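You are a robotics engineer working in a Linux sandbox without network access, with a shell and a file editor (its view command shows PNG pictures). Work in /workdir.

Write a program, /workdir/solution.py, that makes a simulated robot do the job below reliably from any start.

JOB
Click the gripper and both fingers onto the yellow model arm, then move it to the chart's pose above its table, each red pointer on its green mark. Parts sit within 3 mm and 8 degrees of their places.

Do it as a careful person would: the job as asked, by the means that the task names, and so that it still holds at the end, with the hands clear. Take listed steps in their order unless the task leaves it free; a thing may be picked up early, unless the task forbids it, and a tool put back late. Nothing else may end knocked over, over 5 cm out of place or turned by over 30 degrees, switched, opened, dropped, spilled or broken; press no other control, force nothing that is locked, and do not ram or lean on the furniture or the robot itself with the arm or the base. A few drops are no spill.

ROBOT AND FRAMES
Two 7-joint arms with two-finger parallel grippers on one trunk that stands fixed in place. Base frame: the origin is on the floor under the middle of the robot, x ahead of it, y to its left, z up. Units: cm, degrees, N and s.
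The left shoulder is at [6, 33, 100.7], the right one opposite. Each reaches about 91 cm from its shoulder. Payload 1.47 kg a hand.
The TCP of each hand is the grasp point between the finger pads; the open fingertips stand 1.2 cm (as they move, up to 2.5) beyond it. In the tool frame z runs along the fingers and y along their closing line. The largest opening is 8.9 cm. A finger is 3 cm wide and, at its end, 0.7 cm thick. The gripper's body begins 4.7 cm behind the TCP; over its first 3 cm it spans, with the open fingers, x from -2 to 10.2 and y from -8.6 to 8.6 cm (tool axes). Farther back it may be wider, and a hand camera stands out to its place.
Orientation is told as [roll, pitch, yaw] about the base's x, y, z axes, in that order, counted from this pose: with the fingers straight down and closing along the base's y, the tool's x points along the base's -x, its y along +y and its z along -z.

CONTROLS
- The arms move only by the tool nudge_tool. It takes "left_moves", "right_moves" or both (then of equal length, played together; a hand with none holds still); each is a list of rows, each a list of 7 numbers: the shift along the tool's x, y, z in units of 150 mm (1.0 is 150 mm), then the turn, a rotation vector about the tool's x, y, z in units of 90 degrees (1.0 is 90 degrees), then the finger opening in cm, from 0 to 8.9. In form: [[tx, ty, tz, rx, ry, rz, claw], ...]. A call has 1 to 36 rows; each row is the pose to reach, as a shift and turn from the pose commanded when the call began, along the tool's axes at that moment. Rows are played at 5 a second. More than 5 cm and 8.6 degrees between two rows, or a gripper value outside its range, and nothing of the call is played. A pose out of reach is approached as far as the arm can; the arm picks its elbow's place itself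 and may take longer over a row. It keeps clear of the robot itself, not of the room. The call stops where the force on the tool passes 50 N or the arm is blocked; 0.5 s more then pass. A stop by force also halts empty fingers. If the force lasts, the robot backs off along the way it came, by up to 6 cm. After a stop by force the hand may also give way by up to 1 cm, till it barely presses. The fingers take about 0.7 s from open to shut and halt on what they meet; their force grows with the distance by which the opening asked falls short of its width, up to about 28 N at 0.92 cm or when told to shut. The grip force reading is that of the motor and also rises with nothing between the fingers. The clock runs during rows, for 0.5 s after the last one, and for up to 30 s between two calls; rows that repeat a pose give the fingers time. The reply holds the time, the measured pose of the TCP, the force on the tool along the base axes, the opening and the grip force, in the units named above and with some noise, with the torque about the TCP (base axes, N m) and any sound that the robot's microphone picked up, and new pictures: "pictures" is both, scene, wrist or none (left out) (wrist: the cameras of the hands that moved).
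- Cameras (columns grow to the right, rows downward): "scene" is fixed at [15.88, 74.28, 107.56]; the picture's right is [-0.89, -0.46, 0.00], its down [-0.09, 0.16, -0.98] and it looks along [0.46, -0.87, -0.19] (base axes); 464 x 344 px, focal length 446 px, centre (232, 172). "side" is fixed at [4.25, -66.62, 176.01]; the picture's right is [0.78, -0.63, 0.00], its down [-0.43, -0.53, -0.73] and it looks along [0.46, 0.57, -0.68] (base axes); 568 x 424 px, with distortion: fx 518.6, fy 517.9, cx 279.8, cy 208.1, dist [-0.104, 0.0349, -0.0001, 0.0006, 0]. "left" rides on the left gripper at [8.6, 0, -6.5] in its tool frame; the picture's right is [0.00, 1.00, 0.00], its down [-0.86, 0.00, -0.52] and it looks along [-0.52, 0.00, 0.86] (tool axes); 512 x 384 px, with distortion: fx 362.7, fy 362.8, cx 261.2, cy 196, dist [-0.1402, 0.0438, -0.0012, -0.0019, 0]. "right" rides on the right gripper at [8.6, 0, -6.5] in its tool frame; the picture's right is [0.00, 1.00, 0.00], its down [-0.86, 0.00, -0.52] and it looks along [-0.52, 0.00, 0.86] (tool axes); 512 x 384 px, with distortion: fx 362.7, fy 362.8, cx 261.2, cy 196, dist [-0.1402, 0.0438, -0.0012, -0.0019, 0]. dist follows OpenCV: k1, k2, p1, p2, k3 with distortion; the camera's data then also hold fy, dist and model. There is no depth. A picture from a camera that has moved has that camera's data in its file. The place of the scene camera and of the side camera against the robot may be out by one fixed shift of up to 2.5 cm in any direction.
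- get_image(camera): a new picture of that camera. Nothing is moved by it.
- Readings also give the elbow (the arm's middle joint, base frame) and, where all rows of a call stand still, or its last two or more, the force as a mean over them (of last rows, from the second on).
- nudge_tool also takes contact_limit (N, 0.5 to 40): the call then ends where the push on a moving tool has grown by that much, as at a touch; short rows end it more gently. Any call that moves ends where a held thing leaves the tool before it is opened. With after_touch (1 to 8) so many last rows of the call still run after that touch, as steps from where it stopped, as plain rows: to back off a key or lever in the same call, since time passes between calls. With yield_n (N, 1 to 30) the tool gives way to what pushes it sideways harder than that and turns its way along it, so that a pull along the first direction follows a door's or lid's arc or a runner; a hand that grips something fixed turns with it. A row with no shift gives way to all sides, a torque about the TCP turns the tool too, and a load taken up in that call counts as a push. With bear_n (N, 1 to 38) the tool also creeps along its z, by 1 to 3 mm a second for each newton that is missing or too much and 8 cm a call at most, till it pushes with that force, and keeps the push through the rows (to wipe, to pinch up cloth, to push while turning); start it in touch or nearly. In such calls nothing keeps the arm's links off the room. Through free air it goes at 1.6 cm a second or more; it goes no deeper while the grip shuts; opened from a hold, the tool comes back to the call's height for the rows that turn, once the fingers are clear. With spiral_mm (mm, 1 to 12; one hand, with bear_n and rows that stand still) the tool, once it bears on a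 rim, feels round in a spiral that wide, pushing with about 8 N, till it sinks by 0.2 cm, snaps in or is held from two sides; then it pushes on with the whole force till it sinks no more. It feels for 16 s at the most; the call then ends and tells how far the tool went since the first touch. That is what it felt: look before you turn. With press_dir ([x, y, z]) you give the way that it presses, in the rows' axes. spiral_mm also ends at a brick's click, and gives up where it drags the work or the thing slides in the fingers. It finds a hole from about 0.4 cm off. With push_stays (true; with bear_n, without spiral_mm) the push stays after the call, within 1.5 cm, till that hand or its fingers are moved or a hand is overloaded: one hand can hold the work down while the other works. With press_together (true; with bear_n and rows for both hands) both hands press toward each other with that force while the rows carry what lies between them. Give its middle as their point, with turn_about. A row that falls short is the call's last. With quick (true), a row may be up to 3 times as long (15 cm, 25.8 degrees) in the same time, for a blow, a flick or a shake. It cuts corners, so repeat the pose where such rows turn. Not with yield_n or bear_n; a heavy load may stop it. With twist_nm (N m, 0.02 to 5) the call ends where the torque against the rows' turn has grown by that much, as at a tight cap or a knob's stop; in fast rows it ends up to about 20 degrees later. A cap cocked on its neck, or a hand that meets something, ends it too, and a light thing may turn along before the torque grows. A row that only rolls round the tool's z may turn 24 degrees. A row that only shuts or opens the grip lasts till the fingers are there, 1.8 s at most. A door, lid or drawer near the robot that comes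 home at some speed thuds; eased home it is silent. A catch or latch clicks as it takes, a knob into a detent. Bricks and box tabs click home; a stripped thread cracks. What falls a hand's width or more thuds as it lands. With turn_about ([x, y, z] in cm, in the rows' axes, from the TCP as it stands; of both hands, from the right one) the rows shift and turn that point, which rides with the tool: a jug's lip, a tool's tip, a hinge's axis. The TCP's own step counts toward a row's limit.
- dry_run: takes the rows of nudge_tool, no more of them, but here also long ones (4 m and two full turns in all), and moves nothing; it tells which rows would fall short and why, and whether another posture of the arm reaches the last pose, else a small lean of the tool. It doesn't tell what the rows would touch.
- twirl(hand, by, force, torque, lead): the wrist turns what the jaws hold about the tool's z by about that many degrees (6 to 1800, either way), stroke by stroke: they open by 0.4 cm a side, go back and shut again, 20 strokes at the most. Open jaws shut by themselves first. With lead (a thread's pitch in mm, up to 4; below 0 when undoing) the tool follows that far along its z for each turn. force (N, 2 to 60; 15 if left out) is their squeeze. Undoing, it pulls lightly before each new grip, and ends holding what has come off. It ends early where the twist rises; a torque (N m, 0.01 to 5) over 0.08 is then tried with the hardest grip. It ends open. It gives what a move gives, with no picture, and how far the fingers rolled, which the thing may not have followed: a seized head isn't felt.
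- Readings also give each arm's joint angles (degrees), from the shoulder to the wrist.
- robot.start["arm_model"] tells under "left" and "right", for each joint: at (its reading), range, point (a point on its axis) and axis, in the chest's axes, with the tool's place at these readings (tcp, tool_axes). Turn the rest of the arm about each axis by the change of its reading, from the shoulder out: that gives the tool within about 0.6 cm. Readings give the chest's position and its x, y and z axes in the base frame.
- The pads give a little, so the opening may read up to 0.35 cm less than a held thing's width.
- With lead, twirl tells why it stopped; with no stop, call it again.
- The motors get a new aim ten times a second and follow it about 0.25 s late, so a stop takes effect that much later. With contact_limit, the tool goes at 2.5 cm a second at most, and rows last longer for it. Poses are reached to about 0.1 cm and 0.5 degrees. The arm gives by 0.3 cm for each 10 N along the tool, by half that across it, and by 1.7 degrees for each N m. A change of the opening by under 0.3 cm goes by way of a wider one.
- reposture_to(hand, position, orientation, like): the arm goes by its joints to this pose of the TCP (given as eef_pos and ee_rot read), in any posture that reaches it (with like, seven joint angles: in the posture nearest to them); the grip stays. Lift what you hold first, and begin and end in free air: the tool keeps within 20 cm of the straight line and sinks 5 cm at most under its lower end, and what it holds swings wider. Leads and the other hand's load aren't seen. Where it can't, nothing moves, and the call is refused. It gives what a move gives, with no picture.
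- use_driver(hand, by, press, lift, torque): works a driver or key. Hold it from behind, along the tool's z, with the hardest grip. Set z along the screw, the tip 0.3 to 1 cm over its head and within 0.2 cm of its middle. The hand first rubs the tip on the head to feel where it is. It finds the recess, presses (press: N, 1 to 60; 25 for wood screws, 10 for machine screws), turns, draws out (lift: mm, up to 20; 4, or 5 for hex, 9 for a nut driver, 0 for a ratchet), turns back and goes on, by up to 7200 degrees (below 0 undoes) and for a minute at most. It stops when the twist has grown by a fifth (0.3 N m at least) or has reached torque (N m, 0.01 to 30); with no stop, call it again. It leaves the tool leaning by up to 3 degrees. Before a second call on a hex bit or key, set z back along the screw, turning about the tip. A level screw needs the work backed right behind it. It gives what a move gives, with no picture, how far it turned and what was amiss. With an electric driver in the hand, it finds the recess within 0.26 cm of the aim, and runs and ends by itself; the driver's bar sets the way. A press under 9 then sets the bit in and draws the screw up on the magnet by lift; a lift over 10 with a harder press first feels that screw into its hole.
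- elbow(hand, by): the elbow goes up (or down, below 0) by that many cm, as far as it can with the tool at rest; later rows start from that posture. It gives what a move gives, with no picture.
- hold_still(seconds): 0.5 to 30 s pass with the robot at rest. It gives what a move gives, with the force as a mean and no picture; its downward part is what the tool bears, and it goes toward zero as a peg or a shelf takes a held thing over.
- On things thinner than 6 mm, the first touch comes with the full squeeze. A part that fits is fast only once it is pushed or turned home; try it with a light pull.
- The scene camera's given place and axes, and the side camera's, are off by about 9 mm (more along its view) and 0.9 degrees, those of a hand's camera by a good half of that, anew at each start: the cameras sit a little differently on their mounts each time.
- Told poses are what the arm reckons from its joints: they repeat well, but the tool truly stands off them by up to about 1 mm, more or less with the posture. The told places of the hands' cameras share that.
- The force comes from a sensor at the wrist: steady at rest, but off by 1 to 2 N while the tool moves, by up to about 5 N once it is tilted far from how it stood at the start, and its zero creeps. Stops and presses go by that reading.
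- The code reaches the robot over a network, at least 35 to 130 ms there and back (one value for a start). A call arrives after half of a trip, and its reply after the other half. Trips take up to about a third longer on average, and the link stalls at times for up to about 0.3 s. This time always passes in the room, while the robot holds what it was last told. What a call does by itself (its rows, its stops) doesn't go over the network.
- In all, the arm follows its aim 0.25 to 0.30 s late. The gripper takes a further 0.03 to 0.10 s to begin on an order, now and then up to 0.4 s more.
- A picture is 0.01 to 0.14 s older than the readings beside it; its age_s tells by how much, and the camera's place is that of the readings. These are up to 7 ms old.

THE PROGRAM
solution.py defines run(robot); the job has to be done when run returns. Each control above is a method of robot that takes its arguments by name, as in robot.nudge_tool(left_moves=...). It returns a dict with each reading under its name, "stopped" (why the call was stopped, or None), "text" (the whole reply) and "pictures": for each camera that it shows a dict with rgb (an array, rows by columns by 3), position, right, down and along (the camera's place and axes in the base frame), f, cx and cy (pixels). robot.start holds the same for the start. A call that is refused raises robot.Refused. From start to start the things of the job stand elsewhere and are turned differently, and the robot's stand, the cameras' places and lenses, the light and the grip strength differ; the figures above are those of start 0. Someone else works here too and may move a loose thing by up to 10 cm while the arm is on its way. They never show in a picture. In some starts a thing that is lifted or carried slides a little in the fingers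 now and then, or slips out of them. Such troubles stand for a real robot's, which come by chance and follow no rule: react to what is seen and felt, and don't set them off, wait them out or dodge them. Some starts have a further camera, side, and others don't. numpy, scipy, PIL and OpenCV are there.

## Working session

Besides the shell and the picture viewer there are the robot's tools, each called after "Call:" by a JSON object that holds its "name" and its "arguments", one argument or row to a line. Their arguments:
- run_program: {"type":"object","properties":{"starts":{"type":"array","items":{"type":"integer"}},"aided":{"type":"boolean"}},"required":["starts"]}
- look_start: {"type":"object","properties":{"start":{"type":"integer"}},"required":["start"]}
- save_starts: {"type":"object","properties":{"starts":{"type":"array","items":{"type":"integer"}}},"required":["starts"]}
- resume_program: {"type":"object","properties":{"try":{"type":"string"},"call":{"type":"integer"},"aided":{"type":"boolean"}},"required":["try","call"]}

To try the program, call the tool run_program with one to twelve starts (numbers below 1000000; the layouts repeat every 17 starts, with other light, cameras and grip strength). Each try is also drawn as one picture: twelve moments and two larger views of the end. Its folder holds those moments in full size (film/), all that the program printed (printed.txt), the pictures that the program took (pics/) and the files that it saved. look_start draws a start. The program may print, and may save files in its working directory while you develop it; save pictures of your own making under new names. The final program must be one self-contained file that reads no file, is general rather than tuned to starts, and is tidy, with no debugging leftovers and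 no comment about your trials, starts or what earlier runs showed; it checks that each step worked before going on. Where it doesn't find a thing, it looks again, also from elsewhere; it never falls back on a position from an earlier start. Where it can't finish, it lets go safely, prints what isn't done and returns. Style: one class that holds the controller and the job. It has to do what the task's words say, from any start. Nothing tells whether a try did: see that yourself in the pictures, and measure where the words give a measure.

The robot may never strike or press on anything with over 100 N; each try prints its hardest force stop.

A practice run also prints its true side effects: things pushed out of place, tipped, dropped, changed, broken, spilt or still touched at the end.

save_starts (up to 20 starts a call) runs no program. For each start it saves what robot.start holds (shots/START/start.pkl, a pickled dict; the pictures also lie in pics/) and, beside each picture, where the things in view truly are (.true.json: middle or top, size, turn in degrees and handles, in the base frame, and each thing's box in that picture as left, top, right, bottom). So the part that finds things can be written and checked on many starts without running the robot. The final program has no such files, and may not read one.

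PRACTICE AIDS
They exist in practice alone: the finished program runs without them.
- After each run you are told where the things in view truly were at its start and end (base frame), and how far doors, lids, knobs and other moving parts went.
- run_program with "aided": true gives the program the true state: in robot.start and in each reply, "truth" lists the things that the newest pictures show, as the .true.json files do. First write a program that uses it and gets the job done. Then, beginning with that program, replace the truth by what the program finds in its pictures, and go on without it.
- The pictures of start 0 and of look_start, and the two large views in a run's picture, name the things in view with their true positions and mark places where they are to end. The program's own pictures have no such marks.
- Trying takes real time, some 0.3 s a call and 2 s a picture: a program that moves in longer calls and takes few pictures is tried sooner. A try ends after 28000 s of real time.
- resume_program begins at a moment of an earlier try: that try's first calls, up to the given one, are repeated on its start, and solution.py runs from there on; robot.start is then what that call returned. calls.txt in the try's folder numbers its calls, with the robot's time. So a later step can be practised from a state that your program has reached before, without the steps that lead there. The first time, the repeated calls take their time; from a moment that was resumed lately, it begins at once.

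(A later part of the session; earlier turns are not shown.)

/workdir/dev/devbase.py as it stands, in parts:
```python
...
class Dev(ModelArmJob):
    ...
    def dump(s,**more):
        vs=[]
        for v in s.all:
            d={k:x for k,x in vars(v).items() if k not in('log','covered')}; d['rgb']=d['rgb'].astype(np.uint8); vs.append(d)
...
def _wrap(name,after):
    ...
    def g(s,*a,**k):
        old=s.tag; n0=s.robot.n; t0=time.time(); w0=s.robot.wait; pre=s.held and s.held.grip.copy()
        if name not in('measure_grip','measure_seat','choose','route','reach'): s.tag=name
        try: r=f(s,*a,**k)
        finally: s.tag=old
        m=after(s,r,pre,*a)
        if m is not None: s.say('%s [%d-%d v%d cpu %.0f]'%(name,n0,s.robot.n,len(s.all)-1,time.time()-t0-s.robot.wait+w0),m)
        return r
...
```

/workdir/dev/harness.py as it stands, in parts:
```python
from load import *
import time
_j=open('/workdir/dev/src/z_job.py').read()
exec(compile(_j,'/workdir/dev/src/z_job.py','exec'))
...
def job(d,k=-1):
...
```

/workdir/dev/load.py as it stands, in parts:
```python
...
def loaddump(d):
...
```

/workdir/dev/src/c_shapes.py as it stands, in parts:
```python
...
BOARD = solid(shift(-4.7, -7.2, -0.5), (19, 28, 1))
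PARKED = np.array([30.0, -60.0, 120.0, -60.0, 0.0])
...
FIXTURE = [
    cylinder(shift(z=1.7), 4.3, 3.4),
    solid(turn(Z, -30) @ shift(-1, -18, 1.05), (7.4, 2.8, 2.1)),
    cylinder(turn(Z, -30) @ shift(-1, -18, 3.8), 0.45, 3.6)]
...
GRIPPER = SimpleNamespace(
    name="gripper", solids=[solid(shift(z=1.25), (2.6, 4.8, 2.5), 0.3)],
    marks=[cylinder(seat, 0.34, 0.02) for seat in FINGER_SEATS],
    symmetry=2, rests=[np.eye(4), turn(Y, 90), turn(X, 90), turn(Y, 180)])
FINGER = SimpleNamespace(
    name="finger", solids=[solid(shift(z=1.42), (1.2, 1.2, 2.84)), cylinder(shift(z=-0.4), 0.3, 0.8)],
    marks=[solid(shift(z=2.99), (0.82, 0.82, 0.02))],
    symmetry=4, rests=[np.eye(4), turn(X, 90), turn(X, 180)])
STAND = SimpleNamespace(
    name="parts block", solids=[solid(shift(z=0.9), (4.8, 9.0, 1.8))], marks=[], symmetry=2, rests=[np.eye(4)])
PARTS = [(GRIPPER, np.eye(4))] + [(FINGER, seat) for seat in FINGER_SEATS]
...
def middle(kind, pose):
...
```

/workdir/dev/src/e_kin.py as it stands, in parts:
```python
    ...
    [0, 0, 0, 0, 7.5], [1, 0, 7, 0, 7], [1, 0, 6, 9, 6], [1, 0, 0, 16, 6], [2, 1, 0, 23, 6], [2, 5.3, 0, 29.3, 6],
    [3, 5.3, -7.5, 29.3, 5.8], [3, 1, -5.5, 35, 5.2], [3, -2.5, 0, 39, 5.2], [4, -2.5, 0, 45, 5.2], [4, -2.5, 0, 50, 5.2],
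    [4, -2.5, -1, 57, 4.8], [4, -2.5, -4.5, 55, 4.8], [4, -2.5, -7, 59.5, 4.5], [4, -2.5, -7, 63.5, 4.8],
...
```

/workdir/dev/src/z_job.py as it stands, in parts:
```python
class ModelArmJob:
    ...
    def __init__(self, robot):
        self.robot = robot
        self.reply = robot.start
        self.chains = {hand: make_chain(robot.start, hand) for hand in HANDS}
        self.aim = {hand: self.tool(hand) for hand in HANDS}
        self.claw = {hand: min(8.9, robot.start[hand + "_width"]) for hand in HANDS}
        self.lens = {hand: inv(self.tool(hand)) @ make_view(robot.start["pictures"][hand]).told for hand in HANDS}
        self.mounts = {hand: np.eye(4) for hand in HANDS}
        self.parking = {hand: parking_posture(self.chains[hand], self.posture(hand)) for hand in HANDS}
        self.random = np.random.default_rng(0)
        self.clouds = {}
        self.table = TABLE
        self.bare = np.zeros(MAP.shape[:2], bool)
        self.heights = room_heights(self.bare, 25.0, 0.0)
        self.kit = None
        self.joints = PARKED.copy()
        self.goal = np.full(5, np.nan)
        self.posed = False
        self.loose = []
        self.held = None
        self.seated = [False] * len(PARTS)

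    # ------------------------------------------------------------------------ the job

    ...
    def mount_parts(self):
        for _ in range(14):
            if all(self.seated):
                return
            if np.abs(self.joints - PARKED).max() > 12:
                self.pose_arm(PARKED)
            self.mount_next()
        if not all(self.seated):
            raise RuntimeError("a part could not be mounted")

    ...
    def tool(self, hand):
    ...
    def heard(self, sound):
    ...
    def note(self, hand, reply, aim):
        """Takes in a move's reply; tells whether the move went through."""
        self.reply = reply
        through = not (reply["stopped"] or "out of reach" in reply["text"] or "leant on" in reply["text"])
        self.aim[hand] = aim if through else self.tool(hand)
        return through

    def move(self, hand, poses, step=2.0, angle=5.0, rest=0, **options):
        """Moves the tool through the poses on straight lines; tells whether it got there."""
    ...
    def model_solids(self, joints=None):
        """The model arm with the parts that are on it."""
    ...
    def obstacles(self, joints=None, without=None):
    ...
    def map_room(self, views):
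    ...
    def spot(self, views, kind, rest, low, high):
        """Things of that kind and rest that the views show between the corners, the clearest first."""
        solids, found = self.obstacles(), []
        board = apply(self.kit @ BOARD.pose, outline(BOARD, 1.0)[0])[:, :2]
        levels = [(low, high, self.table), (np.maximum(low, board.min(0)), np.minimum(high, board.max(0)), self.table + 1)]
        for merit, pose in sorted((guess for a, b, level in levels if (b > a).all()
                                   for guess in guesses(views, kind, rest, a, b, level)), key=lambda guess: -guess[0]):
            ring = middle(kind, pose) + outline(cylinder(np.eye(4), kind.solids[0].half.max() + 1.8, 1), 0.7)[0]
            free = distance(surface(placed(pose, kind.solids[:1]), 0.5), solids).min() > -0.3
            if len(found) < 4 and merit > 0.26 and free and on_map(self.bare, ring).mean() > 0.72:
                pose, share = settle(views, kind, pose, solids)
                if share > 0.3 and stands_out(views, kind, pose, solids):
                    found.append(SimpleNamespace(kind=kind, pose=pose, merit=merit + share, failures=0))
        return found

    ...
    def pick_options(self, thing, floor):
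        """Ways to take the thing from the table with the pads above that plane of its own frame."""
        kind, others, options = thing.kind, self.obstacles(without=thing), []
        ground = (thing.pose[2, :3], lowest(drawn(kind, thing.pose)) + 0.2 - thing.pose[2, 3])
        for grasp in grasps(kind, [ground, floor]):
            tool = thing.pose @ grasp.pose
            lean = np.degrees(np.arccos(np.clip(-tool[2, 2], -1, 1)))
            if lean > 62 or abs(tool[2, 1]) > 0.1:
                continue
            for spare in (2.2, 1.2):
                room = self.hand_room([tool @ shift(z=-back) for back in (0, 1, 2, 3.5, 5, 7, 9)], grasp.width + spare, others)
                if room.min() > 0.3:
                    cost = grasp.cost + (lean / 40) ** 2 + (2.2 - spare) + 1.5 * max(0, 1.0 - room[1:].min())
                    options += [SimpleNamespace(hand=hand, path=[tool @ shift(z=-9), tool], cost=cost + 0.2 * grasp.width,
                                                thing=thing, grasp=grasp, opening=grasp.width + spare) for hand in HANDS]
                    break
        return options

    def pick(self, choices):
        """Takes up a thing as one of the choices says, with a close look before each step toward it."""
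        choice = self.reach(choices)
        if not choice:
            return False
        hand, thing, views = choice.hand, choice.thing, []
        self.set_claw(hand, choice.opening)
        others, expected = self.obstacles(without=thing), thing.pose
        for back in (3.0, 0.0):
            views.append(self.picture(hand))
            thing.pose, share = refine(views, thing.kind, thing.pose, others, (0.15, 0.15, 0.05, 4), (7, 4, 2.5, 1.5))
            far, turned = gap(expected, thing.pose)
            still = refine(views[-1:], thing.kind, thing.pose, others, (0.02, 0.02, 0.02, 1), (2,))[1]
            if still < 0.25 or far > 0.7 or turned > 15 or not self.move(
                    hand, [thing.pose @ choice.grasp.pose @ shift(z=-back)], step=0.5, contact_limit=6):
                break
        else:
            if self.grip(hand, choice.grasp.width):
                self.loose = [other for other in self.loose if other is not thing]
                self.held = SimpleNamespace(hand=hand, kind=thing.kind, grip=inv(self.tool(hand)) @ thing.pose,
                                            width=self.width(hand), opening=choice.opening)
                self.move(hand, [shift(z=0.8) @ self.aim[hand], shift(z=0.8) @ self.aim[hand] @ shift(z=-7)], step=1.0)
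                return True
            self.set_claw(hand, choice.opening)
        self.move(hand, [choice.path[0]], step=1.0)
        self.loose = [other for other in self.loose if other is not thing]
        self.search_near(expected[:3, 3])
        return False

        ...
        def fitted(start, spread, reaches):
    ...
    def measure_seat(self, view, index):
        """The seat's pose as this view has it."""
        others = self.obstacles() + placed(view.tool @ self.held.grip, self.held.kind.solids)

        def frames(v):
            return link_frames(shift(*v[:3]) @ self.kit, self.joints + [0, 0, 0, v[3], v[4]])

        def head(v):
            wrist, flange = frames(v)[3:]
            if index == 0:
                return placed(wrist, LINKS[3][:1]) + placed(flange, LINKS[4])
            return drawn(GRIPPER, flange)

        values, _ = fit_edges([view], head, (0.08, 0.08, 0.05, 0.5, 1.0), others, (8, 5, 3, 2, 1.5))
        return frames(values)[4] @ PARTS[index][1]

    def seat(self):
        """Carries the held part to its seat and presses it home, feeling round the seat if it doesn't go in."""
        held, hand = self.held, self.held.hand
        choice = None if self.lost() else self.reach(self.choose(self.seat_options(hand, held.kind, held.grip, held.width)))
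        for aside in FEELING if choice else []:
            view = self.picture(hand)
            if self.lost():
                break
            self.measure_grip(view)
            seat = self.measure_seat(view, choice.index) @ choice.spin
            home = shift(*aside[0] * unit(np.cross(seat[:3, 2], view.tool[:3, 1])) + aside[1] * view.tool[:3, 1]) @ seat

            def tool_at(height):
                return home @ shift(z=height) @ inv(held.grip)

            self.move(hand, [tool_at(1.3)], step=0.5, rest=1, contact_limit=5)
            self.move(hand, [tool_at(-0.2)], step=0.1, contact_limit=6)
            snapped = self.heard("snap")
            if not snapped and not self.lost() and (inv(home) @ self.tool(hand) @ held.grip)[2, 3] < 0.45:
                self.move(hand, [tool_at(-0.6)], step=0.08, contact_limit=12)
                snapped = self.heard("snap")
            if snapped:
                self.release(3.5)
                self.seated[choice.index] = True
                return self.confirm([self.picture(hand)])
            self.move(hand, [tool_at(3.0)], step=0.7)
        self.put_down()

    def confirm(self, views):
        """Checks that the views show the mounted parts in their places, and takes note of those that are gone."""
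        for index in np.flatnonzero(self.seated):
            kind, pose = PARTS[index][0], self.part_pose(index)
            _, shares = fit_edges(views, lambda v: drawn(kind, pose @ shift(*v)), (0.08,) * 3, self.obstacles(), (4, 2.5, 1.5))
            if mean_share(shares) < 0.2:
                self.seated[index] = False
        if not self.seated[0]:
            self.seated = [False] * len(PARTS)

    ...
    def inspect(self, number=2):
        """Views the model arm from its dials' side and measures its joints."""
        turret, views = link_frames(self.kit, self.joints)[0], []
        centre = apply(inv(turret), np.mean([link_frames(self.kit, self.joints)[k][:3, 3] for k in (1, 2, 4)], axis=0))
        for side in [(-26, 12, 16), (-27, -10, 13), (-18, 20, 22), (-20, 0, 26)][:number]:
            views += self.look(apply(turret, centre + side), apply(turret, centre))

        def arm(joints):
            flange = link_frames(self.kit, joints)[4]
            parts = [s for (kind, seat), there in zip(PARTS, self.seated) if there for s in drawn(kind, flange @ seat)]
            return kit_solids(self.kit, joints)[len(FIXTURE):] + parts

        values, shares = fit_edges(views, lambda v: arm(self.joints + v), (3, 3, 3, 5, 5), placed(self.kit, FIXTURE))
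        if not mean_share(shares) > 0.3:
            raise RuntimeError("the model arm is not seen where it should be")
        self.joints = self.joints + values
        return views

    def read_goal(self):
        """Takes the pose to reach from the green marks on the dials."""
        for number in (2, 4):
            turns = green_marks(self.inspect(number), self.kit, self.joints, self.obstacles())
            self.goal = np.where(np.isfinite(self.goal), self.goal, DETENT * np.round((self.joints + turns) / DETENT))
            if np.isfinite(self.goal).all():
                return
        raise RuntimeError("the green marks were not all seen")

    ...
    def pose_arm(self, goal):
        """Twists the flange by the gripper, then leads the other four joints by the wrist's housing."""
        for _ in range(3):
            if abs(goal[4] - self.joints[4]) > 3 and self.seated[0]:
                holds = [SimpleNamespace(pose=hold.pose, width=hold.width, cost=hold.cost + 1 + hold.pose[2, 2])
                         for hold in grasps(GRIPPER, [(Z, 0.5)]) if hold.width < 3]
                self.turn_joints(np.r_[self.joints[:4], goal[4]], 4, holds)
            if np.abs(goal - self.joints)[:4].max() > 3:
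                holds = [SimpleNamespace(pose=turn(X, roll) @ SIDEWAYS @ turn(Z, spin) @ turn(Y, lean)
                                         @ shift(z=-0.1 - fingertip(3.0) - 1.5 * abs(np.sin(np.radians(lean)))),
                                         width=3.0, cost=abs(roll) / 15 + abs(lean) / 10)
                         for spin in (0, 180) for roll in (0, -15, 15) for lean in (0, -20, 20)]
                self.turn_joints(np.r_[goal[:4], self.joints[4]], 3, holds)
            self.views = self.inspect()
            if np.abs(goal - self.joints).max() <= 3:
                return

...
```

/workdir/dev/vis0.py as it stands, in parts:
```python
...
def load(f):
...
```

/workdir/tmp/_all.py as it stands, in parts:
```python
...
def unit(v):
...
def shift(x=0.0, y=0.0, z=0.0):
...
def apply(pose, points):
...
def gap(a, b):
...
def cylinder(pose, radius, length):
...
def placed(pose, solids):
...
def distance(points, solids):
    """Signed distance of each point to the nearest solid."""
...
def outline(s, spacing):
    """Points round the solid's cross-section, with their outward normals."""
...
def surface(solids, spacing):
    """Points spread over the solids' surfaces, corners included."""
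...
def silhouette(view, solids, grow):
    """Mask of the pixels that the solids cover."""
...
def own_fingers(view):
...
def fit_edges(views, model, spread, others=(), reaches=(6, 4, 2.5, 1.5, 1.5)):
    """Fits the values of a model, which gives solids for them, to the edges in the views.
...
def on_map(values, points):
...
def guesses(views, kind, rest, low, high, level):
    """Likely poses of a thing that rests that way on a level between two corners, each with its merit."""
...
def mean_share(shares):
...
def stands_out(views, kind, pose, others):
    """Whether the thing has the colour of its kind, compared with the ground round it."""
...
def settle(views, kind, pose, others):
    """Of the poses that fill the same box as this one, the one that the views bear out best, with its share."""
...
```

View /workdir/tmp/a.png

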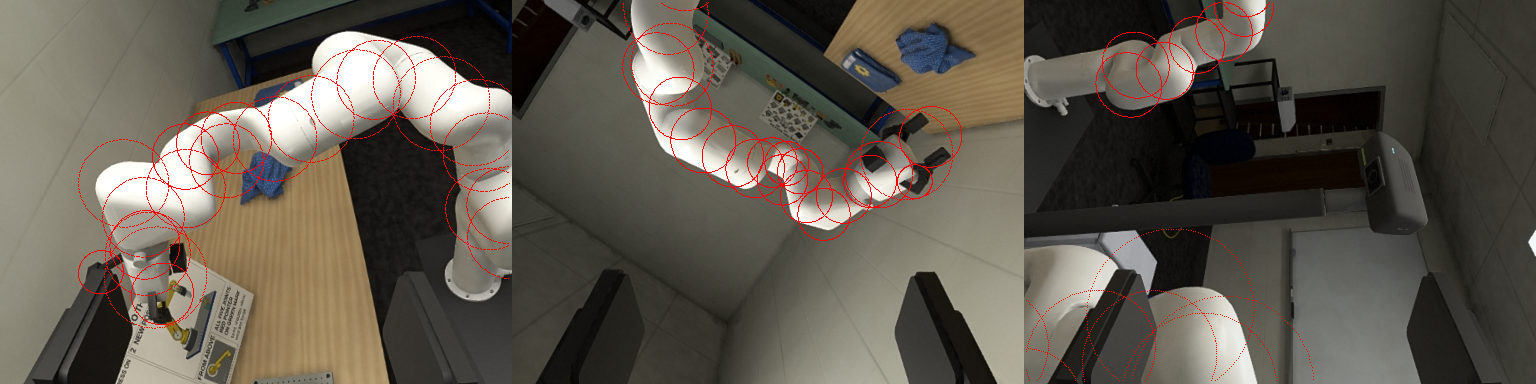

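```bash
cd /workdir/dev; sed -i 's/\[3, 5.3, -7.5, 29.3, 5.8\]/[3, 5.3, -8.5, 29.3, 6]/' src/e_kin.py; cat > t3.py <<'E'
from harness import *
rows=[]
for d in sorted(glob.glob('/workdir/runs/01[456]_start*'))[int(sys.argv[1])::2]:
    D=loaddump(d); V=[v for v in D.views if v.tag=='survey'][-10:]
    j,_=job(d,9); j.loose=[]; j.joints=PARKED.copy(); j.seated=[False]*3; j.bare[:]=False; j.map_room(V)
    T={(t['name'],tuple(t['centre'])) for v in V for t in v.truth if 'centre' in t}
    for v in V: v.covered=silhouette(v, own_fingers(v) + j.model_solids()[len(FIXTURE):], 2)
    low,high=j.kit[:2,3]+[[-30,-52],[24,26]]; solids=j.obstacles()
    board = apply(j.kit @ BOARD.pose, outline(BOARD, 1.0)[0])[:, :2]
    for kind in (GRIPPER,STAND,FINGER):
        for r,rest in enumerate(kind.rests[:3]):
            for a,b,l in[(low,high,j.table),(board.min(0),board.max(0),j.table+1)]:
                for m,p in guesses(V,kind,rest,a,b,l):
                    if m<0.22: continue
                    ring = middle(kind, p) + outline(cylinder(np.eye(4), kind.solids[0].half.max() + 1.8, 1), 0.7)[0]
                    fr=on_map(j.bare,ring).mean()
                    free = distance(surface(placed(p, kind.solids[:1]), 0.5), solids).min() > -0.3
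                    if fr<0.3 or not free: continue
                    p2,sh=settle(V,kind,p,solids); so=stands_out(V,kind,p2,solids)
                    near=min(T,key=lambda t:np.linalg.norm(middle(kind,p2)-t[1])); dist=np.linalg.norm(middle(kind,p2)-near[1])
                    rows.append((d[-11:],kind.name,r,round(float(m),2),round(fr,2),round(float(sh),2),so,near[0] if dist<4 else '-',round(dist,1),(middle(kind,p2)-j.kit[:3,3]).round()))
pickle.dump(rows,open(f'/workdir/tmp/rows{sys.argv[1]}.pkl','wb'))
E
export OMP_NUM_THREADS=1 OPENBLAS_NUM_THREADS=1; time (python3 t3.py 0 & python3 t3.py 1; wait); python3 - <<'E'
import pickle,numpy as np
R=pickle.load(open('/workdir/tmp/rows0.pkl','rb'))+pickle.load(open('/workdir/tmp/rows1.pkl','rb'))
for k in('gripper','parts block','finger'):
    T=[r for r in R if r[1]==k and r[7].endswith(k) and r[8]<0.6 and (r[2]==0 or '16' in r[0][-2:] and r[2]==1)]
    print(k,len(T),'min merit/ring/share',[sorted(r[i] for r in T)[:4] for i in(3,4,5)],all(r[6] for r in T))
    F=[r for r in R if r[1]==k and not any(r is t for t in T) and r[6] and r[5]>0.24]
    print(len(F))
    for r in sorted(F,key=lambda r:-r[3]-r[5])[:22]: print('  ',*r)
E
```

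```text
gripper 0 min merit/ring/share [[], [], []] True
0
parts block 0 min merit/ring/share [[], [], []] True
0
finger 0 min merit/ring/share [[], [], []] True
0
real	0m17.746s
user	0m29.913s
sys	0m3.014s
```

```bash
cd /workdir/dev; python3 - <<'E'
from harness import *
d='/workdir/runs/016_start9'; D=loaddump(d); print([v.tag for v in D.views][:14])
R=pickle.load(open('/workdir/tmp/rows0.pkl','rb')); print(len(R),R[:5])
j,_=job(d,9); V=D.views[:10]; j.bare[:]=False; j.map_room(V); print(j.bare.sum(), j.joints)
E
```

```text
['look', 'look', 'look', 'look', 'look', 'look', 'look', 'look', 'look', 'look', 'look', 'look', 'pick', 'pick']
0 []
4224 [ 30. -60. 120. -60.   0.]
```

```bash
cd /workdir/dev; sed -i "s/V=\[v for v in D.views if v.tag=='survey'\]\[-10:\]/V=[v for v in D.views if not v.loose and v.tag=='look' and np.array_equal(v.joints,PARKED)][-10:]/" t3.py; sed -i "s/if name not in('measure_grip','measure_seat','choose','route','reach')/if name not in('measure_grip','measure_seat','choose','route','reach','look')/" devbase.py
export OMP_NUM_THREADS=1 OPENBLAS_NUM_THREADS=1; time (python3 t3.py 0 & python3 t3.py 1; wait); cat > t4.py <<'E'
import pickle,numpy as np
R=pickle.load(open('/workdir/tmp/rows0.pkl','rb'))+pickle.load(open('/workdir/tmp/rows1.pkl','rb'))
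for k in('gripper','parts block','finger'):
    T=[r for r in R if r[1]==k and r[7].endswith(k) and r[8]<0.6 and (r[2]==0 or '16' in r[0][-2:] and r[2]==1)]
    print(k,len(T),'min merit/ring/share',[[float(x) for x in sorted(r[i] for r in T)[:4]] for i in(3,4,5)],all(r[6] for r in T))
    F=[r for r in R if r[1]==k and not any(r is t for t in T) and r[6] and r[5]>0.24]
    print(len(F))
    for r in sorted(F,key=lambda r:-r[3]-r[5])[:18]: print('  ',*r)
E
python3 t4.py
```

```text
gripper 19 min merit/ring/share [[0.58, 0.59, 0.6, 0.6], [0.58, 0.83, 0.83, 0.89], [0.68, 0.7, 0.74, 0.75]] True
47
   016_start12 gripper 1 0.68 0.97 0.87 True model gripper 0.2 [ -1. -26.   0.]
   /014_start6 gripper 1 0.69 0.89 0.86 True model gripper 0.0 [-21.  -2.   0.]
   /015_start0 gripper 1 0.67 0.92 0.8 True model gripper 0.1 [-21. -13.   0.]
   016_start11 gripper 1 0.64 0.83 0.83 True model gripper 0.2 [-21. -26.   0.]
   016_start15 gripper 1 0.69 0.83 0.77 True model gripper 0.1 [-21.  -7.   0.]
   /015_start1 gripper 1 0.65 1.0 0.8 True model gripper 0.1 [-17. -25.   0.]
   015_start11 gripper 1 0.6 0.58 0.84 True model gripper 0.2 [-21. -26.   0.]
   /016_start7 gripper 1 0.61 1.0 0.82 True model gripper 0.1 [-20. -26.   0.]
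   016_start13 gripper 1 0.66 0.94 0.75 True model gripper 0.2 [ -2. -27.   0.]
   016_start14 gripper 1 0.6 1.0 0.81 True model gripper 0.1 [-13. -33.   0.]
   /016_start5 gripper 1 0.64 1.0 0.76 True model gripper 0.1 [-19.  -4.   0.]
   /015_start8 gripper 1 0.54 1.0 0.85 True model gripper 0.1 [-18. -35.   0.]
   /016_start9 gripper 1 0.57 1.0 0.79 True model gripper 0.1 [-13. -37.   0.]
   /015_start4 gripper 1 0.61 1.0 0.74 True model gripper 0.2 [  5. -31.   0.]
   016_start10 gripper 1 0.64 1.0 0.7 True model gripper 0.2 [  5. -23.   0.]
   /016_start3 gripper 1 0.57 1.0 0.75 True model gripper 0.1 [ -6. -36.   0.]
   /015_start2 gripper 1 0.63 1.0 0.68 True model gripper 0.0 [-19.  -3.   0.]
   016_start15 gripper 1 0.35 0.69 0.5 True model gripper 1.4 [-23.  -7.   0.]
parts block 18 min merit/ring/share [[0.48, 0.5, 0.5, 0.51], [1.0, 1.0, 1.0, 1.0], [0.66, 0.68, 0.68, 0.7]] True
73
   016_start13 parts block 0 0.31 0.41 0.53 True - 13.0 [ 10. -32.  -0.]
   /014_start6 parts block 0 0.32 0.41 0.51 True - 14.3 [ 13. -25.  -0.]
   /015_start0 parts block 0 0.33 0.38 0.5 True - 14.5 [ 11. -20.  -0.]
   /015_start8 parts block 0 0.29 0.38 0.51 True - 14.3 [ 11. -21.  -0.]
   016_start11 parts block 0 0.34 0.41 0.46 True - 14.2 [ 15. -15.  -0.]
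   016_start14 parts block 0 0.35 0.38 0.45 True - 14.3 [ 11. -27.  -0.]
   /016_start7 parts block 0 0.33 0.38 0.46 True - 14.4 [ 17. -17.  -0.]
   016_start12 parts block 0 0.3 0.38 0.49 True - 14.2 [ 12. -19.  -0.]
   /016_start9 parts block 0 0.31 0.32 0.48 True - 14.2 [ 10. -26.  -0.]
   016_start10 parts block 0 0.31 0.38 0.45 True - 9.8 [ 15. -22.  -0.]
   /015_start1 parts block 0 0.31 0.38 0.43 True - 14.3 [ 17. -25.  -0.]
   /015_start4 parts block 0 0.28 0.39 0.46 True - 11.3 [ 16. -29.  -0.]
   /015_start1 parts block 0 0.27 1.0 0.46 True parts block 3.0 [-11.  17.  -0.]
   /015_start2 parts block 0 0.3 0.38 0.43 True - 14.4 [ 10. -33.  -0.]
   016_start11 parts block 0 0.25 1.0 0.48 True parts block 3.0 [-11.  17.  -0.]
   015_start11 parts block 0 0.29 0.39 0.44 True - 14.3 [ 15. -16.  -0.]
   /014_start6 parts block 0 0.26 1.0 0.45 True parts block 3.0 [-11.  17.  -0.]
   /015_start8 parts block 0 0.25 1.0 0.46 True parts block 2.9 [-11.  17.  -0.]
finger 36 min merit/ring/share [[0.32, 0.35, 0.37, 0.38], [0.71, 0.86, 0.89, 1.0], [0.42, 0.44, 0.44, 0.45]] True
135
   016_start15 finger 0 0.26 0.32 0.73 True - 24.3 [ 17. -44.   1.]
   /015_start2 finger 0 0.22 0.43 0.6 True - 22.6 [  4. -48.   1.]
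   016_start15 finger 2 0.25 0.39 0.54 True - 25.5 [ 18. -45.   1.]
   /014_start6 finger 1 0.29 0.39 0.49 True - 15.4 [ 12. -22.  -0.]
   016_start11 finger 2 0.28 0.43 0.49 True - 20.7 [ 14. -29.   1.]
   016_start12 finger 1 0.28 0.39 0.49 True - 15.3 [ 11. -16.  -0.]
   016_start16 finger 2 0.28 0.36 0.47 True - 20.7 [ 16. -25.   1.]
   016_start15 finger 1 0.28 0.36 0.46 True - 15.4 [ 14. -20.  -0.]
   016_start16 finger 2 0.34 0.36 0.4 True - 16.5 [ 16. -18.   1.]
   /016_start7 finger 2 0.28 0.36 0.45 True - 20.8 [ 15. -31.   1.]
   016_start11 finger 1 0.26 0.43 0.46 True - 15.3 [ 13. -12.  -0.]
   /016_start7 finger 1 0.27 0.43 0.45 True - 15.4 [ 16. -14.  -0.]
   015_start11 finger 1 0.25 0.43 0.47 True - 15.7 [ 13. -19.  -0.]
   015_start11 finger 2 0.25 0.39 0.47 True - 20.7 [ 13. -29.   1.]
   016_start16 finger 2 0.28 0.36 0.44 True - 18.4 [ 16. -22.   1.]
   /014_start6 finger 1 0.23 0.39 0.48 True - 15.8 [ 10. -28.  -0.]
   /014_start6 finger 2 0.25 0.46 0.46 True - 15.1 [ 10. -27.   1.]
   016_start11 finger 1 0.24 0.36 0.47 True - 15.7 [ 13. -18.  -0.]
real	1m33.794s
user	2m58.630s
sys	0m3.454s
```

```bash
cd /workdir/dev; python3 - <<'E'
import pickle,numpy as np
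R=pickle.load(open('/workdir/tmp/rows0.pkl','rb'))+pickle.load(open('/workdir/tmp/rows1.pkl','rb'))
F=[r for r in R if r[7]=='-' and r[4]>0.46 and r[5]>0.2]
for r in sorted(F,key=lambda r:-r[4])[:30]: print(*r)
print(len([r for r in R if r[7]=='-' and r[9][0]<-22]))
for r in [r for r in R if r[7]=='-' and r[9][0]<-22 and r[6]][:12]: print(*r)
print('finger-like on other things')
for r in sorted([r for r in R if r[1]=='finger' and r[7]!='-' and not r[7].endswith('finger') and r[6]],key=lambda r:-r[3]-r[5])[:10]: print(*r)
print('wrong rest of finger')
for r in sorted([r for r in R if r[1]=='finger' and r[7].endswith('finger') and r[2] and r[6]],key=lambda r:-r[3]-r[5])[:10]: 
    t=[q for q in R if q[0]==r[0] and q[1]=='finger' and q[2]==0 and np.linalg.norm(q[9]-r[9])<3]
    print(*r,'| upright',[(q[3],q[5]) for q in t])
E
```

```text
/014_start6 parts block 0 0.24 1.0 0.24 True - 4.7 [-9. 10. -0.]
/014_start6 parts block 0 0.22 1.0 0.27 True - 11.4 [-10. -14.   1.]
/015_start1 parts block 0 0.26 1.0 0.24 True - 4.8 [-9. 10. -0.]
/015_start2 parts block 0 0.25 1.0 0.24 True - 4.8 [-9. 10. -0.]
/015_start8 parts block 0 0.25 1.0 0.25 True - 4.7 [-9. 10. -0.]
/015_start8 parts block 0 0.22 1.0 0.21 True - 7.1 [-10. -14.   1.]
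016_start11 parts block 0 0.24 1.0 0.25 True - 4.8 [-9. 10. -0.]
016_start13 parts block 0 0.24 1.0 0.25 True - 4.8 [-9. 10. -0.]
016_start15 parts block 0 0.23 1.0 0.22 True - 4.7 [-9. 10. -0.]
/016_start3 parts block 0 0.23 1.0 0.22 True - 4.7 [-9. 10. -0.]
/016_start7 parts block 0 0.24 1.0 0.25 True - 4.8 [-9. 10. -0.]
/015_start0 parts block 0 0.25 1.0 0.22 True - 4.8 [-9. 10. -0.]
015_start11 parts block 0 0.24 1.0 0.26 True - 4.8 [-9. 10. -0.]
/015_start4 parts block 0 0.25 1.0 0.22 True - 4.7 [-9. 10. -0.]
016_start10 parts block 0 0.23 1.0 0.23 True - 4.8 [-9. 10. -0.]
016_start12 parts block 0 0.24 1.0 0.24 True - 4.8 [-9. 10. -0.]
016_start14 parts block 0 0.24 1.0 0.25 True - 4.8 [-9. 10. -0.]
/016_start5 parts block 0 0.23 1.0 0.24 True - 4.7 [-9. 10. -0.]
/016_start9 parts block 0 0.24 1.0 0.23 True - 4.8 [-9. 10. -0.]
016_start12 finger 0 0.22 0.86 0.24 True - 15.0 [-23.  19.   1.]
/015_start8 finger 1 0.22 0.82 0.33 False - 4.2 [-19. -39.  -0.]
016_start15 finger 0 0.24 0.79 0.26 True - 15.1 [-23.  19.   1.]
015_start11 finger 0 0.26 0.79 0.28 True - 18.9 [ 10. -24.   1.]
016_start12 finger 2 0.23 0.75 0.22 True - 15.5 [-23.  20.   1.]
015_start11 finger 0 0.22 0.71 0.22 True - 17.5 [ 10. -22.   1.]
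016_start14 finger 2 0.24 0.71 0.37 True - 15.7 [-24.  20.   1.]
/016_start5 finger 1 0.24 0.71 0.36 True - 17.9 [  9. -13.  -0.]
016_start11 finger 1 0.22 0.64 0.32 True - 14.8 [-25.  21.  -0.]
015_start11 finger 2 0.25 0.64 0.23 True - 16.1 [-25.  20.   1.]
/015_start2 parts block 0 0.22 0.62 0.21 True - 21.2 [ 15. -14.  -0.]
142
/014_start6 gripper 1 0.22 0.33 0.36 True - 9.6 [-28.   6.   0.]
/014_start6 gripper 2 0.22 0.33 0.18 True - 9.0 [-27.   5.   1.]
/014_start6 finger 1 0.22 0.5 0.36 True - 13.8 [-24.  22.  -0.]
/014_start6 finger 2 0.23 0.71 0.07 True - 15.4 [-23.  20.   1.]
/015_start1 gripper 2 0.23 0.44 0.21 True - 12.4 [-27. -32.   1.]
/015_start1 parts block 0 0.23 0.32 0.32 True - 9.7 [-23.  26.  -0.]
/015_start1 finger 1 0.24 0.39 0.35 True - 12.6 [-24.  23.  -0.]
/015_start1 finger 2 0.24 0.68 0.08 True - 15.9 [-24.  20.   1.]
/015_start2 finger 1 0.26 0.39 0.34 True - 12.5 [-24.  23.  -0.]
/015_start2 finger 2 0.22 0.68 0.1 True - 15.7 [-24.  20.   1.]
/015_start8 gripper 2 0.24 0.33 0.19 True - 18.8 [-28. -13.   1.]
016_start11 finger 0 0.23 1.0 0.12 True - 15.4 [-23.  19.   1.]
finger-like on other things
/015_start2 finger 1 0.22 0.79 0.25 True model gripper 3.7 [-16.  -4.  -0.]
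wrong rest of finger
016_start16 finger 1 0.58 1.0 0.68 True model finger 0.3 [-3. 14. -0.] | upright []
015_start11 finger 2 0.29 1.0 0.35 True model finger 0.4 [-18. -21.   1.] | upright [(0.48, 0.52)]
016_start12 finger 2 0.23 1.0 0.4 True model finger 0.3 [ 7. 18.  1.] | upright [(0.32, 0.53)]
016_start15 finger 2 0.22 1.0 0.4 True model finger 0.5 [-7. 21.  1.] | upright [(0.43, 0.49)]
/015_start4 finger 2 0.31 1.0 0.3 True model finger 0.5 [ 4. 10.  1.] | upright [(0.39, 0.42)]
016_start12 finger 2 0.3 1.0 0.3 True model finger 0.5 [ 5. 12.  1.] | upright [(0.37, 0.5)]
/015_start1 finger 2 0.3 1.0 0.29 True model finger 0.4 [-21. -11.   1.] | upright [(0.5, 0.47)]
/015_start8 finger 2 0.23 1.0 0.35 True model finger 0.4 [-6. -3.  2.] | upright [(0.47, 0.57)]
/015_start0 finger 2 0.27 1.0 0.3 True model finger 0.5 [10. 21.  1.] | upright [(0.35, 0.47)]
/014_start6 finger 2 0.24 1.0 0.32 True model finger 0.5 [-18.   4.   1.] | upright [(0.46, 0.65)]
```

```bash
cd /workdir/dev; python3 - <<'E'
f='src/z_job.py'; s=open(f).read()
def rep(a,b):
    global s
    assert s.count(a)==1,(s.count(a),a); s=s.replace(a,b)
rep('''        self.posed = False
        self.loose = []
''','''        self.posed = False
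        self.in_doubt = False
        self.model_views = []
        self.failed_grasps = []
        self.loose = []
''')
rep('''            if all(self.seated):
                return
            if np.abs''','''            if self.in_doubt:
                self.confirm(self.inspect())
            if all(self.seated):
                return
            if np.abs''')
rep('''        self.aim[hand] = aim if through else self.tool(hand)
''','''        self.aim[hand] = aim if through else self.tool(hand)
        self.in_doubt |= "leant on" in reply["text"] or any(self.heard(sound) for sound in ("pop", "click", "thud"))
''')
rep('''            if len(found) < 4 and merit > 0.26 and free and on_map(self.bare, ring).mean() > 0.72:''','''            on_table = on_map(self.bare, ring).mean()
            if len(found) < 6 and merit > 0.26 and free and on_table > 0.52:''')
rep('merit=merit + share, failures=0))','merit=merit + share + on_table / 3))')
rep('''                    options += [SimpleNamespace(hand=hand, path=[tool @ shift(z=-9), tool], cost''','''                    cost += sum(4 for failed in self.failed_grasps if np.less(gap(failed, tool), (1, 10)).all())
                    options += [SimpleNamespace(hand=hand, path=[tool @ shift(z=-9), tool], cost''')
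rep('''        self.move(hand, [choice.path[0]], step=1.0)
''','''        self.move(hand, [choice.path[0]], step=1.0)
        self.failed_grasps.append(choice.path[1])
''')
rep('''"""The seat's pose as this view has it."""''','''"""The seat's pose as this view has it, or None where the view shows that it isn't there."""''')
rep('''        values, _ = fit_edges([view], head, (0.08, 0.08, 0.05, 0.5, 1.0), others, (8, 5, 3, 2, 1.5))
        return frames(values)[4] @ PARTS[index][1]''','''        values, shares = fit_edges([view], head, (0.08, 0.08, 0.05, 0.5, 1.0), others, (8, 5, 3, 2, 1.5))
        return None if shares[0] < 0.33 else frames(values)[4] @ PARTS[index][1]''')
rep('''            seat = self.measure_seat(view, choice.index) @ choice.spin
            home = shift(*aside[0] * unit(np.cross(seat[:3, 2], view.tool[:3, 1])) + aside[1] * view.tool[:3, 1]) @ seat
''','''            seat = self.measure_seat(view, choice.index)
            if seat is None:
                self.in_doubt = True
                break
            across = view.tool[:3, 1]
            home = shift(*aside[0] * unit(np.cross(seat[:3, 2], across)) + aside[1] * across) @ seat @ choice.spin
''')
rep('if mean_share(shares) < 0.2:','if mean_share(shares) < 0.33:')
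a=s.index('        values, shares = fit_edges(views, lambda v: arm(self.joints + v)'); b=s.index('    def read_goal')
s=s[:a]+'''        def fitted(joints, reaches=(6, 4, 2.5, 1.5, 1.5)):
            values, shares = fit_edges(views, lambda v: arm(joints + v), (3, 3, 3, 5, 5), placed(self.kit, FIXTURE), reaches)
            return joints + values, np.nan_to_num(mean_share(shares))

        joints, share = fitted(self.joints)
        if self.in_doubt or share < 0.45:
            for joint in np.eye(5):
                fits = [(*fitted(joints + turned * joint, (4, 2)), turned) for turned in range(-42, 43, 7)]
                joints = max(fits, key=lambda fit: fit[1] - 0.01 * bool(fit[2]))[0]
            joints, share = fitted(joints)
        if share < 0.3:
            raise RuntimeError("the model arm is not seen where it should be")
        self.joints, self.model_views, self.in_doubt = joints, views, False
        return views

'''+s[b:]
rep('self.views = self.inspect()','self.inspect()')
s=s.replace('self.views','self.model_views')
open(f,'w').write(s)
E
cat > t1.py <<'E'
from harness import *
rng=np.random.default_rng(int(sys.argv[1]))
for d in sorted(glob.glob('/workdir/runs/01[56]_start*'))[int(sys.argv[1])::4]:
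    D=loaddump(d)
    for ks in ([10,11],[-2,-1]):
        j,_=job(d,ks[0]); V=[D.views[k] for k in ks]
        if V[0].tag!='look' or len(D.views)>40 or (ks[0]<0 and not all(j.seated)): continue
        T=j.joints.copy(); it=iter(V); j.look=lambda *a,**k:[next(it)]
        off=rng.uniform(-32,32,5)*(rng.random(5)<0.5); off[:3]*=0.6
        j.joints=T+off; j.in_doubt=True; t=time.time()
        try: j.inspect(); print(d[-8:],off.round(),j.joints-T,'%.1fs'%(time.time()-t))
        except RuntimeError as e: print(d[-8:],off.round(),e)
E
export OMP_NUM_THREADS=1 OPENBLAS_NUM_THREADS=1; python3 t1.py 0 & python3 t1.py 1; wait
```

```text
5_start1 [  0.   0. -14.   0. -12.] [ 0.37  0.02  0.04 -0.02 -9.55] 2.5s
5_start1 [ 10.   1.  -7.  18. -13.] [ 0.47 -0.26  0.78 -0.21  1.1 ] 3.6s
5_start8 [ 0. -0. -1. 31.  0.] [-0.19 -0.12 -0.13  0.03  0.99] 2.6s
5_start8 [  0. -15.   0.  18.   7.] [-0.17 -0.18  0.7  -0.14  0.18] 3.6s
_start13 [  0.   0.   0. -15.   0.] [ 0.99 -0.03  0.11  0.23  0.07] 12.1s
_start13 [  7.   0.  -0.   0. -20.] [ 0.06 -0.1   0.08 -0.44  1.27] 3.4s
6_start3 [ -9. -19.   0.   0.   0.] [ 0.48 -0.15  0.2  -0.26  1.31] 2.3s
6_start3 [-13.  -0.   0.  -0.   0.] [ 0.44 -0.6   0.51 -0.62  1.75] 3.3s
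```

```bash
cd /workdir/dev; ls; wc -l src/*; cat build.py; cat e9.py; cat devbase.py
```

```text
balls.txt
build.py
crop.py
devbase.py
e1.py
e10.py
e11.py
e2.py
e3.py
e4.py
e5.py
e6.py
e7.py
e8.py
e9.py
harness.py
lib0.py
load.py
sheet.py
src
t1.py
t2.py
t3.py
t4.py
t_ik.py
vis0.py
   12 src/a_head.py
  180 src/b_geom.py
  145 src/c_shapes.py
  209 src/d_cam.py
   65 src/d_edge.py
  122 src/e_kin.py
   47 src/f_room.py
  128 src/g_find.py
  752 src/z_job.py
 1660 total
import glob,sys
src=''.join(open(f).read() for f in sorted(glob.glob('/workdir/dev/src/*.py')))
if len(sys.argv)>1:
    src+='\n\n'+open('/workdir/dev/devbase.py').read()+'\n\n'+open(sys.argv[1]).read()
else:
    src+='\n\ndef run(robot):\n    ModelArmJob(robot).run()\n'
open('/workdir/solution.py','w').write(src)
compile(src,'solution.py','exec'); print(len(src.split('\n')),'lines')
def run(robot):
    j=Dev(robot)
    try: j.run()
    finally: j.dump()
import pickle, time, traceback
np.set_printoptions(precision=2,suppress=True,linewidth=200)
class Spy:
    def __init__(s,r): s.r=r; s.start=r.start; s.Refused=r.Refused; s.truth=r.start.get('truth'); s.n=0; s.wait=0; s.log=open('log.txt','w')
    def say(s,*a): print(*a,file=s.log,flush=True)
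    def __getattr__(s,name):
        def f(**k):
            t=time.time(); s.n+=1
            try: rep=getattr(s.r,name)(**k)
            except s.r.Refused as e: s.say('   [%d %s] REFUSED'%(s.n,name),str(e)[:150]); raise
            finally: s.wait+=time.time()-t
            if rep.get('truth'): s.truth=rep['truth']
            ex=[l[:130] for l in rep['text'].split('\n') if not l.startswith(('left_','right_','chest','t:','taken','left joints allow','right joints allow','stops so far')) and l]
            if ex: s.say('   [%d %s]'%(s.n,name),ex)
            return rep
        return f
_refine,_fit,_settle=refine,fit_edges,settle
LAST=[None]
def fit_edges(*a,**k):
    r=_fit(*a,**k); LAST[0]=r; return r
class Dev(ModelArmJob):
    def __init__(s,robot):
        s.all=[]; s.t0=time.time(); s.tag=''
        super().__init__(Spy(robot)); s.say=s.robot.say
    def picture(s,hand):
        v=super().picture(hand); v.truth=s.robot.truth; v.q=s.posture(hand); v.call=s.robot.n; v.tag=s.tag; v.joints=s.joints.copy(); v.seated=list(s.seated)
        v.held=s.held and (s.held.kind.name,s.held.grip.copy()); v.loose=[(t.kind.name,t.pose.copy()) for t in s.loose]; s.all.append(v); return v
    def err(s,kind,pose):
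        T=[t for t in s.robot.truth or [] if t['name'].endswith(kind.name)]
        if not T: return ''
        c=apply(pose,[0,0,1.1]) if kind is FINGER else middle(kind,pose)
        t=min(T,key=lambda t:np.linalg.norm(c-t['centre']))
        return 'err %s tilt %s/%.0f'%(c-t['centre'],t.get('tilt'),np.degrees(np.arccos(np.clip(pose[2,2],-1,1))))
    def tj(s):
        d={t['name'].split()[-1]:t['now'] for t in s.robot.truth or [] if 'now' in t}
        return [d.get(k) for k in('turret','boom','forearm','wrist','flange')]
    def dump(s,**more):
        vs=[]
        for v in s.all:
            d={k:x for k,x in vars(v).items() if k not in('log','covered')}; d['rgb']=d['rgb'].astype(np.uint8); vs.append(d)
        pickle.dump(dict(views=vs,kit=s.kit,mounts=s.mounts,lens=s.lens,bare=s.bare,heights=s.heights,table=s.table,**more),open('dump.pkl','wb'))
        print('real %.0f s, robot %.0f s; calls %d, pics %d'%(time.time()-s.t0,s.robot.wait,s.robot.n,len(s.all)))
def _wrap(name,after):
    f=getattr(ModelArmJob,name)
    def g(s,*a,**k):
        old=s.tag; n0=s.robot.n; t0=time.time(); w0=s.robot.wait; pre=s.held and s.held.grip.copy()
        if name not in('measure_grip','measure_seat','choose','route','reach','look'): s.tag=name
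        try: r=f(s,*a,**k)
        finally: s.tag=old
        m=after(s,r,pre,*a)
        if m is not None: s.say('%s [%d-%d v%d cpu %.0f]'%(name,n0,s.robot.n,len(s.all)-1,time.time()-t0-s.robot.wait+w0),m)
        return r
    setattr(Dev,name,g)
_wrap('survey',lambda s,r,p,*a:(s.kit[:3,3],len(r)))
_wrap('take_stock',lambda s,r,p,*a:' | '.join('%s %s z%.1f m%.2f %s'%(t.kind.name,t.pose[:2,3]-s.kit[:2,3],t.pose[2,2],t.merit,s.err(t.kind,t.pose)) for t in s.loose))
_wrap('read_goal',lambda s,r,p,*a:s.goal)
_wrap('inspect',lambda s,r,p,*a:(s.joints,s.tj(),LAST[0][1],green_marks(r,s.kit,s.joints,s.obstacles())))
_wrap('pick',lambda s,r,p,c:(r,c[0].hand,'total %.1f lean %.0f open %.1f'%(c[0].total,np.degrees(np.arccos(np.clip(-c[0].path[0][2,2],-1,1))),c[0].opening),LAST[0][1],s.held and s.held.width))
_wrap('measure_grip',lambda s,r,p,v:('share %.2f'%r,difference(np.eye(4),s.held.grip@inv(p))[4:5],s.held.grip[:3,3]-p[:3,3],s.err(s.held.kind,v.tool@s.held.grip)))
_wrap('measure_seat',lambda s,r,p,v,i:(i,LAST[0]))
_wrap('seat',lambda s,r,p:s.seated)
_wrap('confirm',lambda s,r,p,v:(s.seated,LAST[0]))
_wrap('turn_joints',lambda s,r,p,*a:(r,s.joints,s.tj()))
_wrap('check',lambda s,r,p:r)
_wrap('forget_moved',lambda s,r,p,v:r or None)
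for _n in('put_down','recover','search_near','find_again','shift_part'): _wrap(_n,lambda s,r,p,*a:'')
_wrap('route',lambda s,r,p,*a:'NO ROUTE' if r is None else None)
_wrap('look',lambda s,r,p,*a:'NO VIEW' if not r else None)
```

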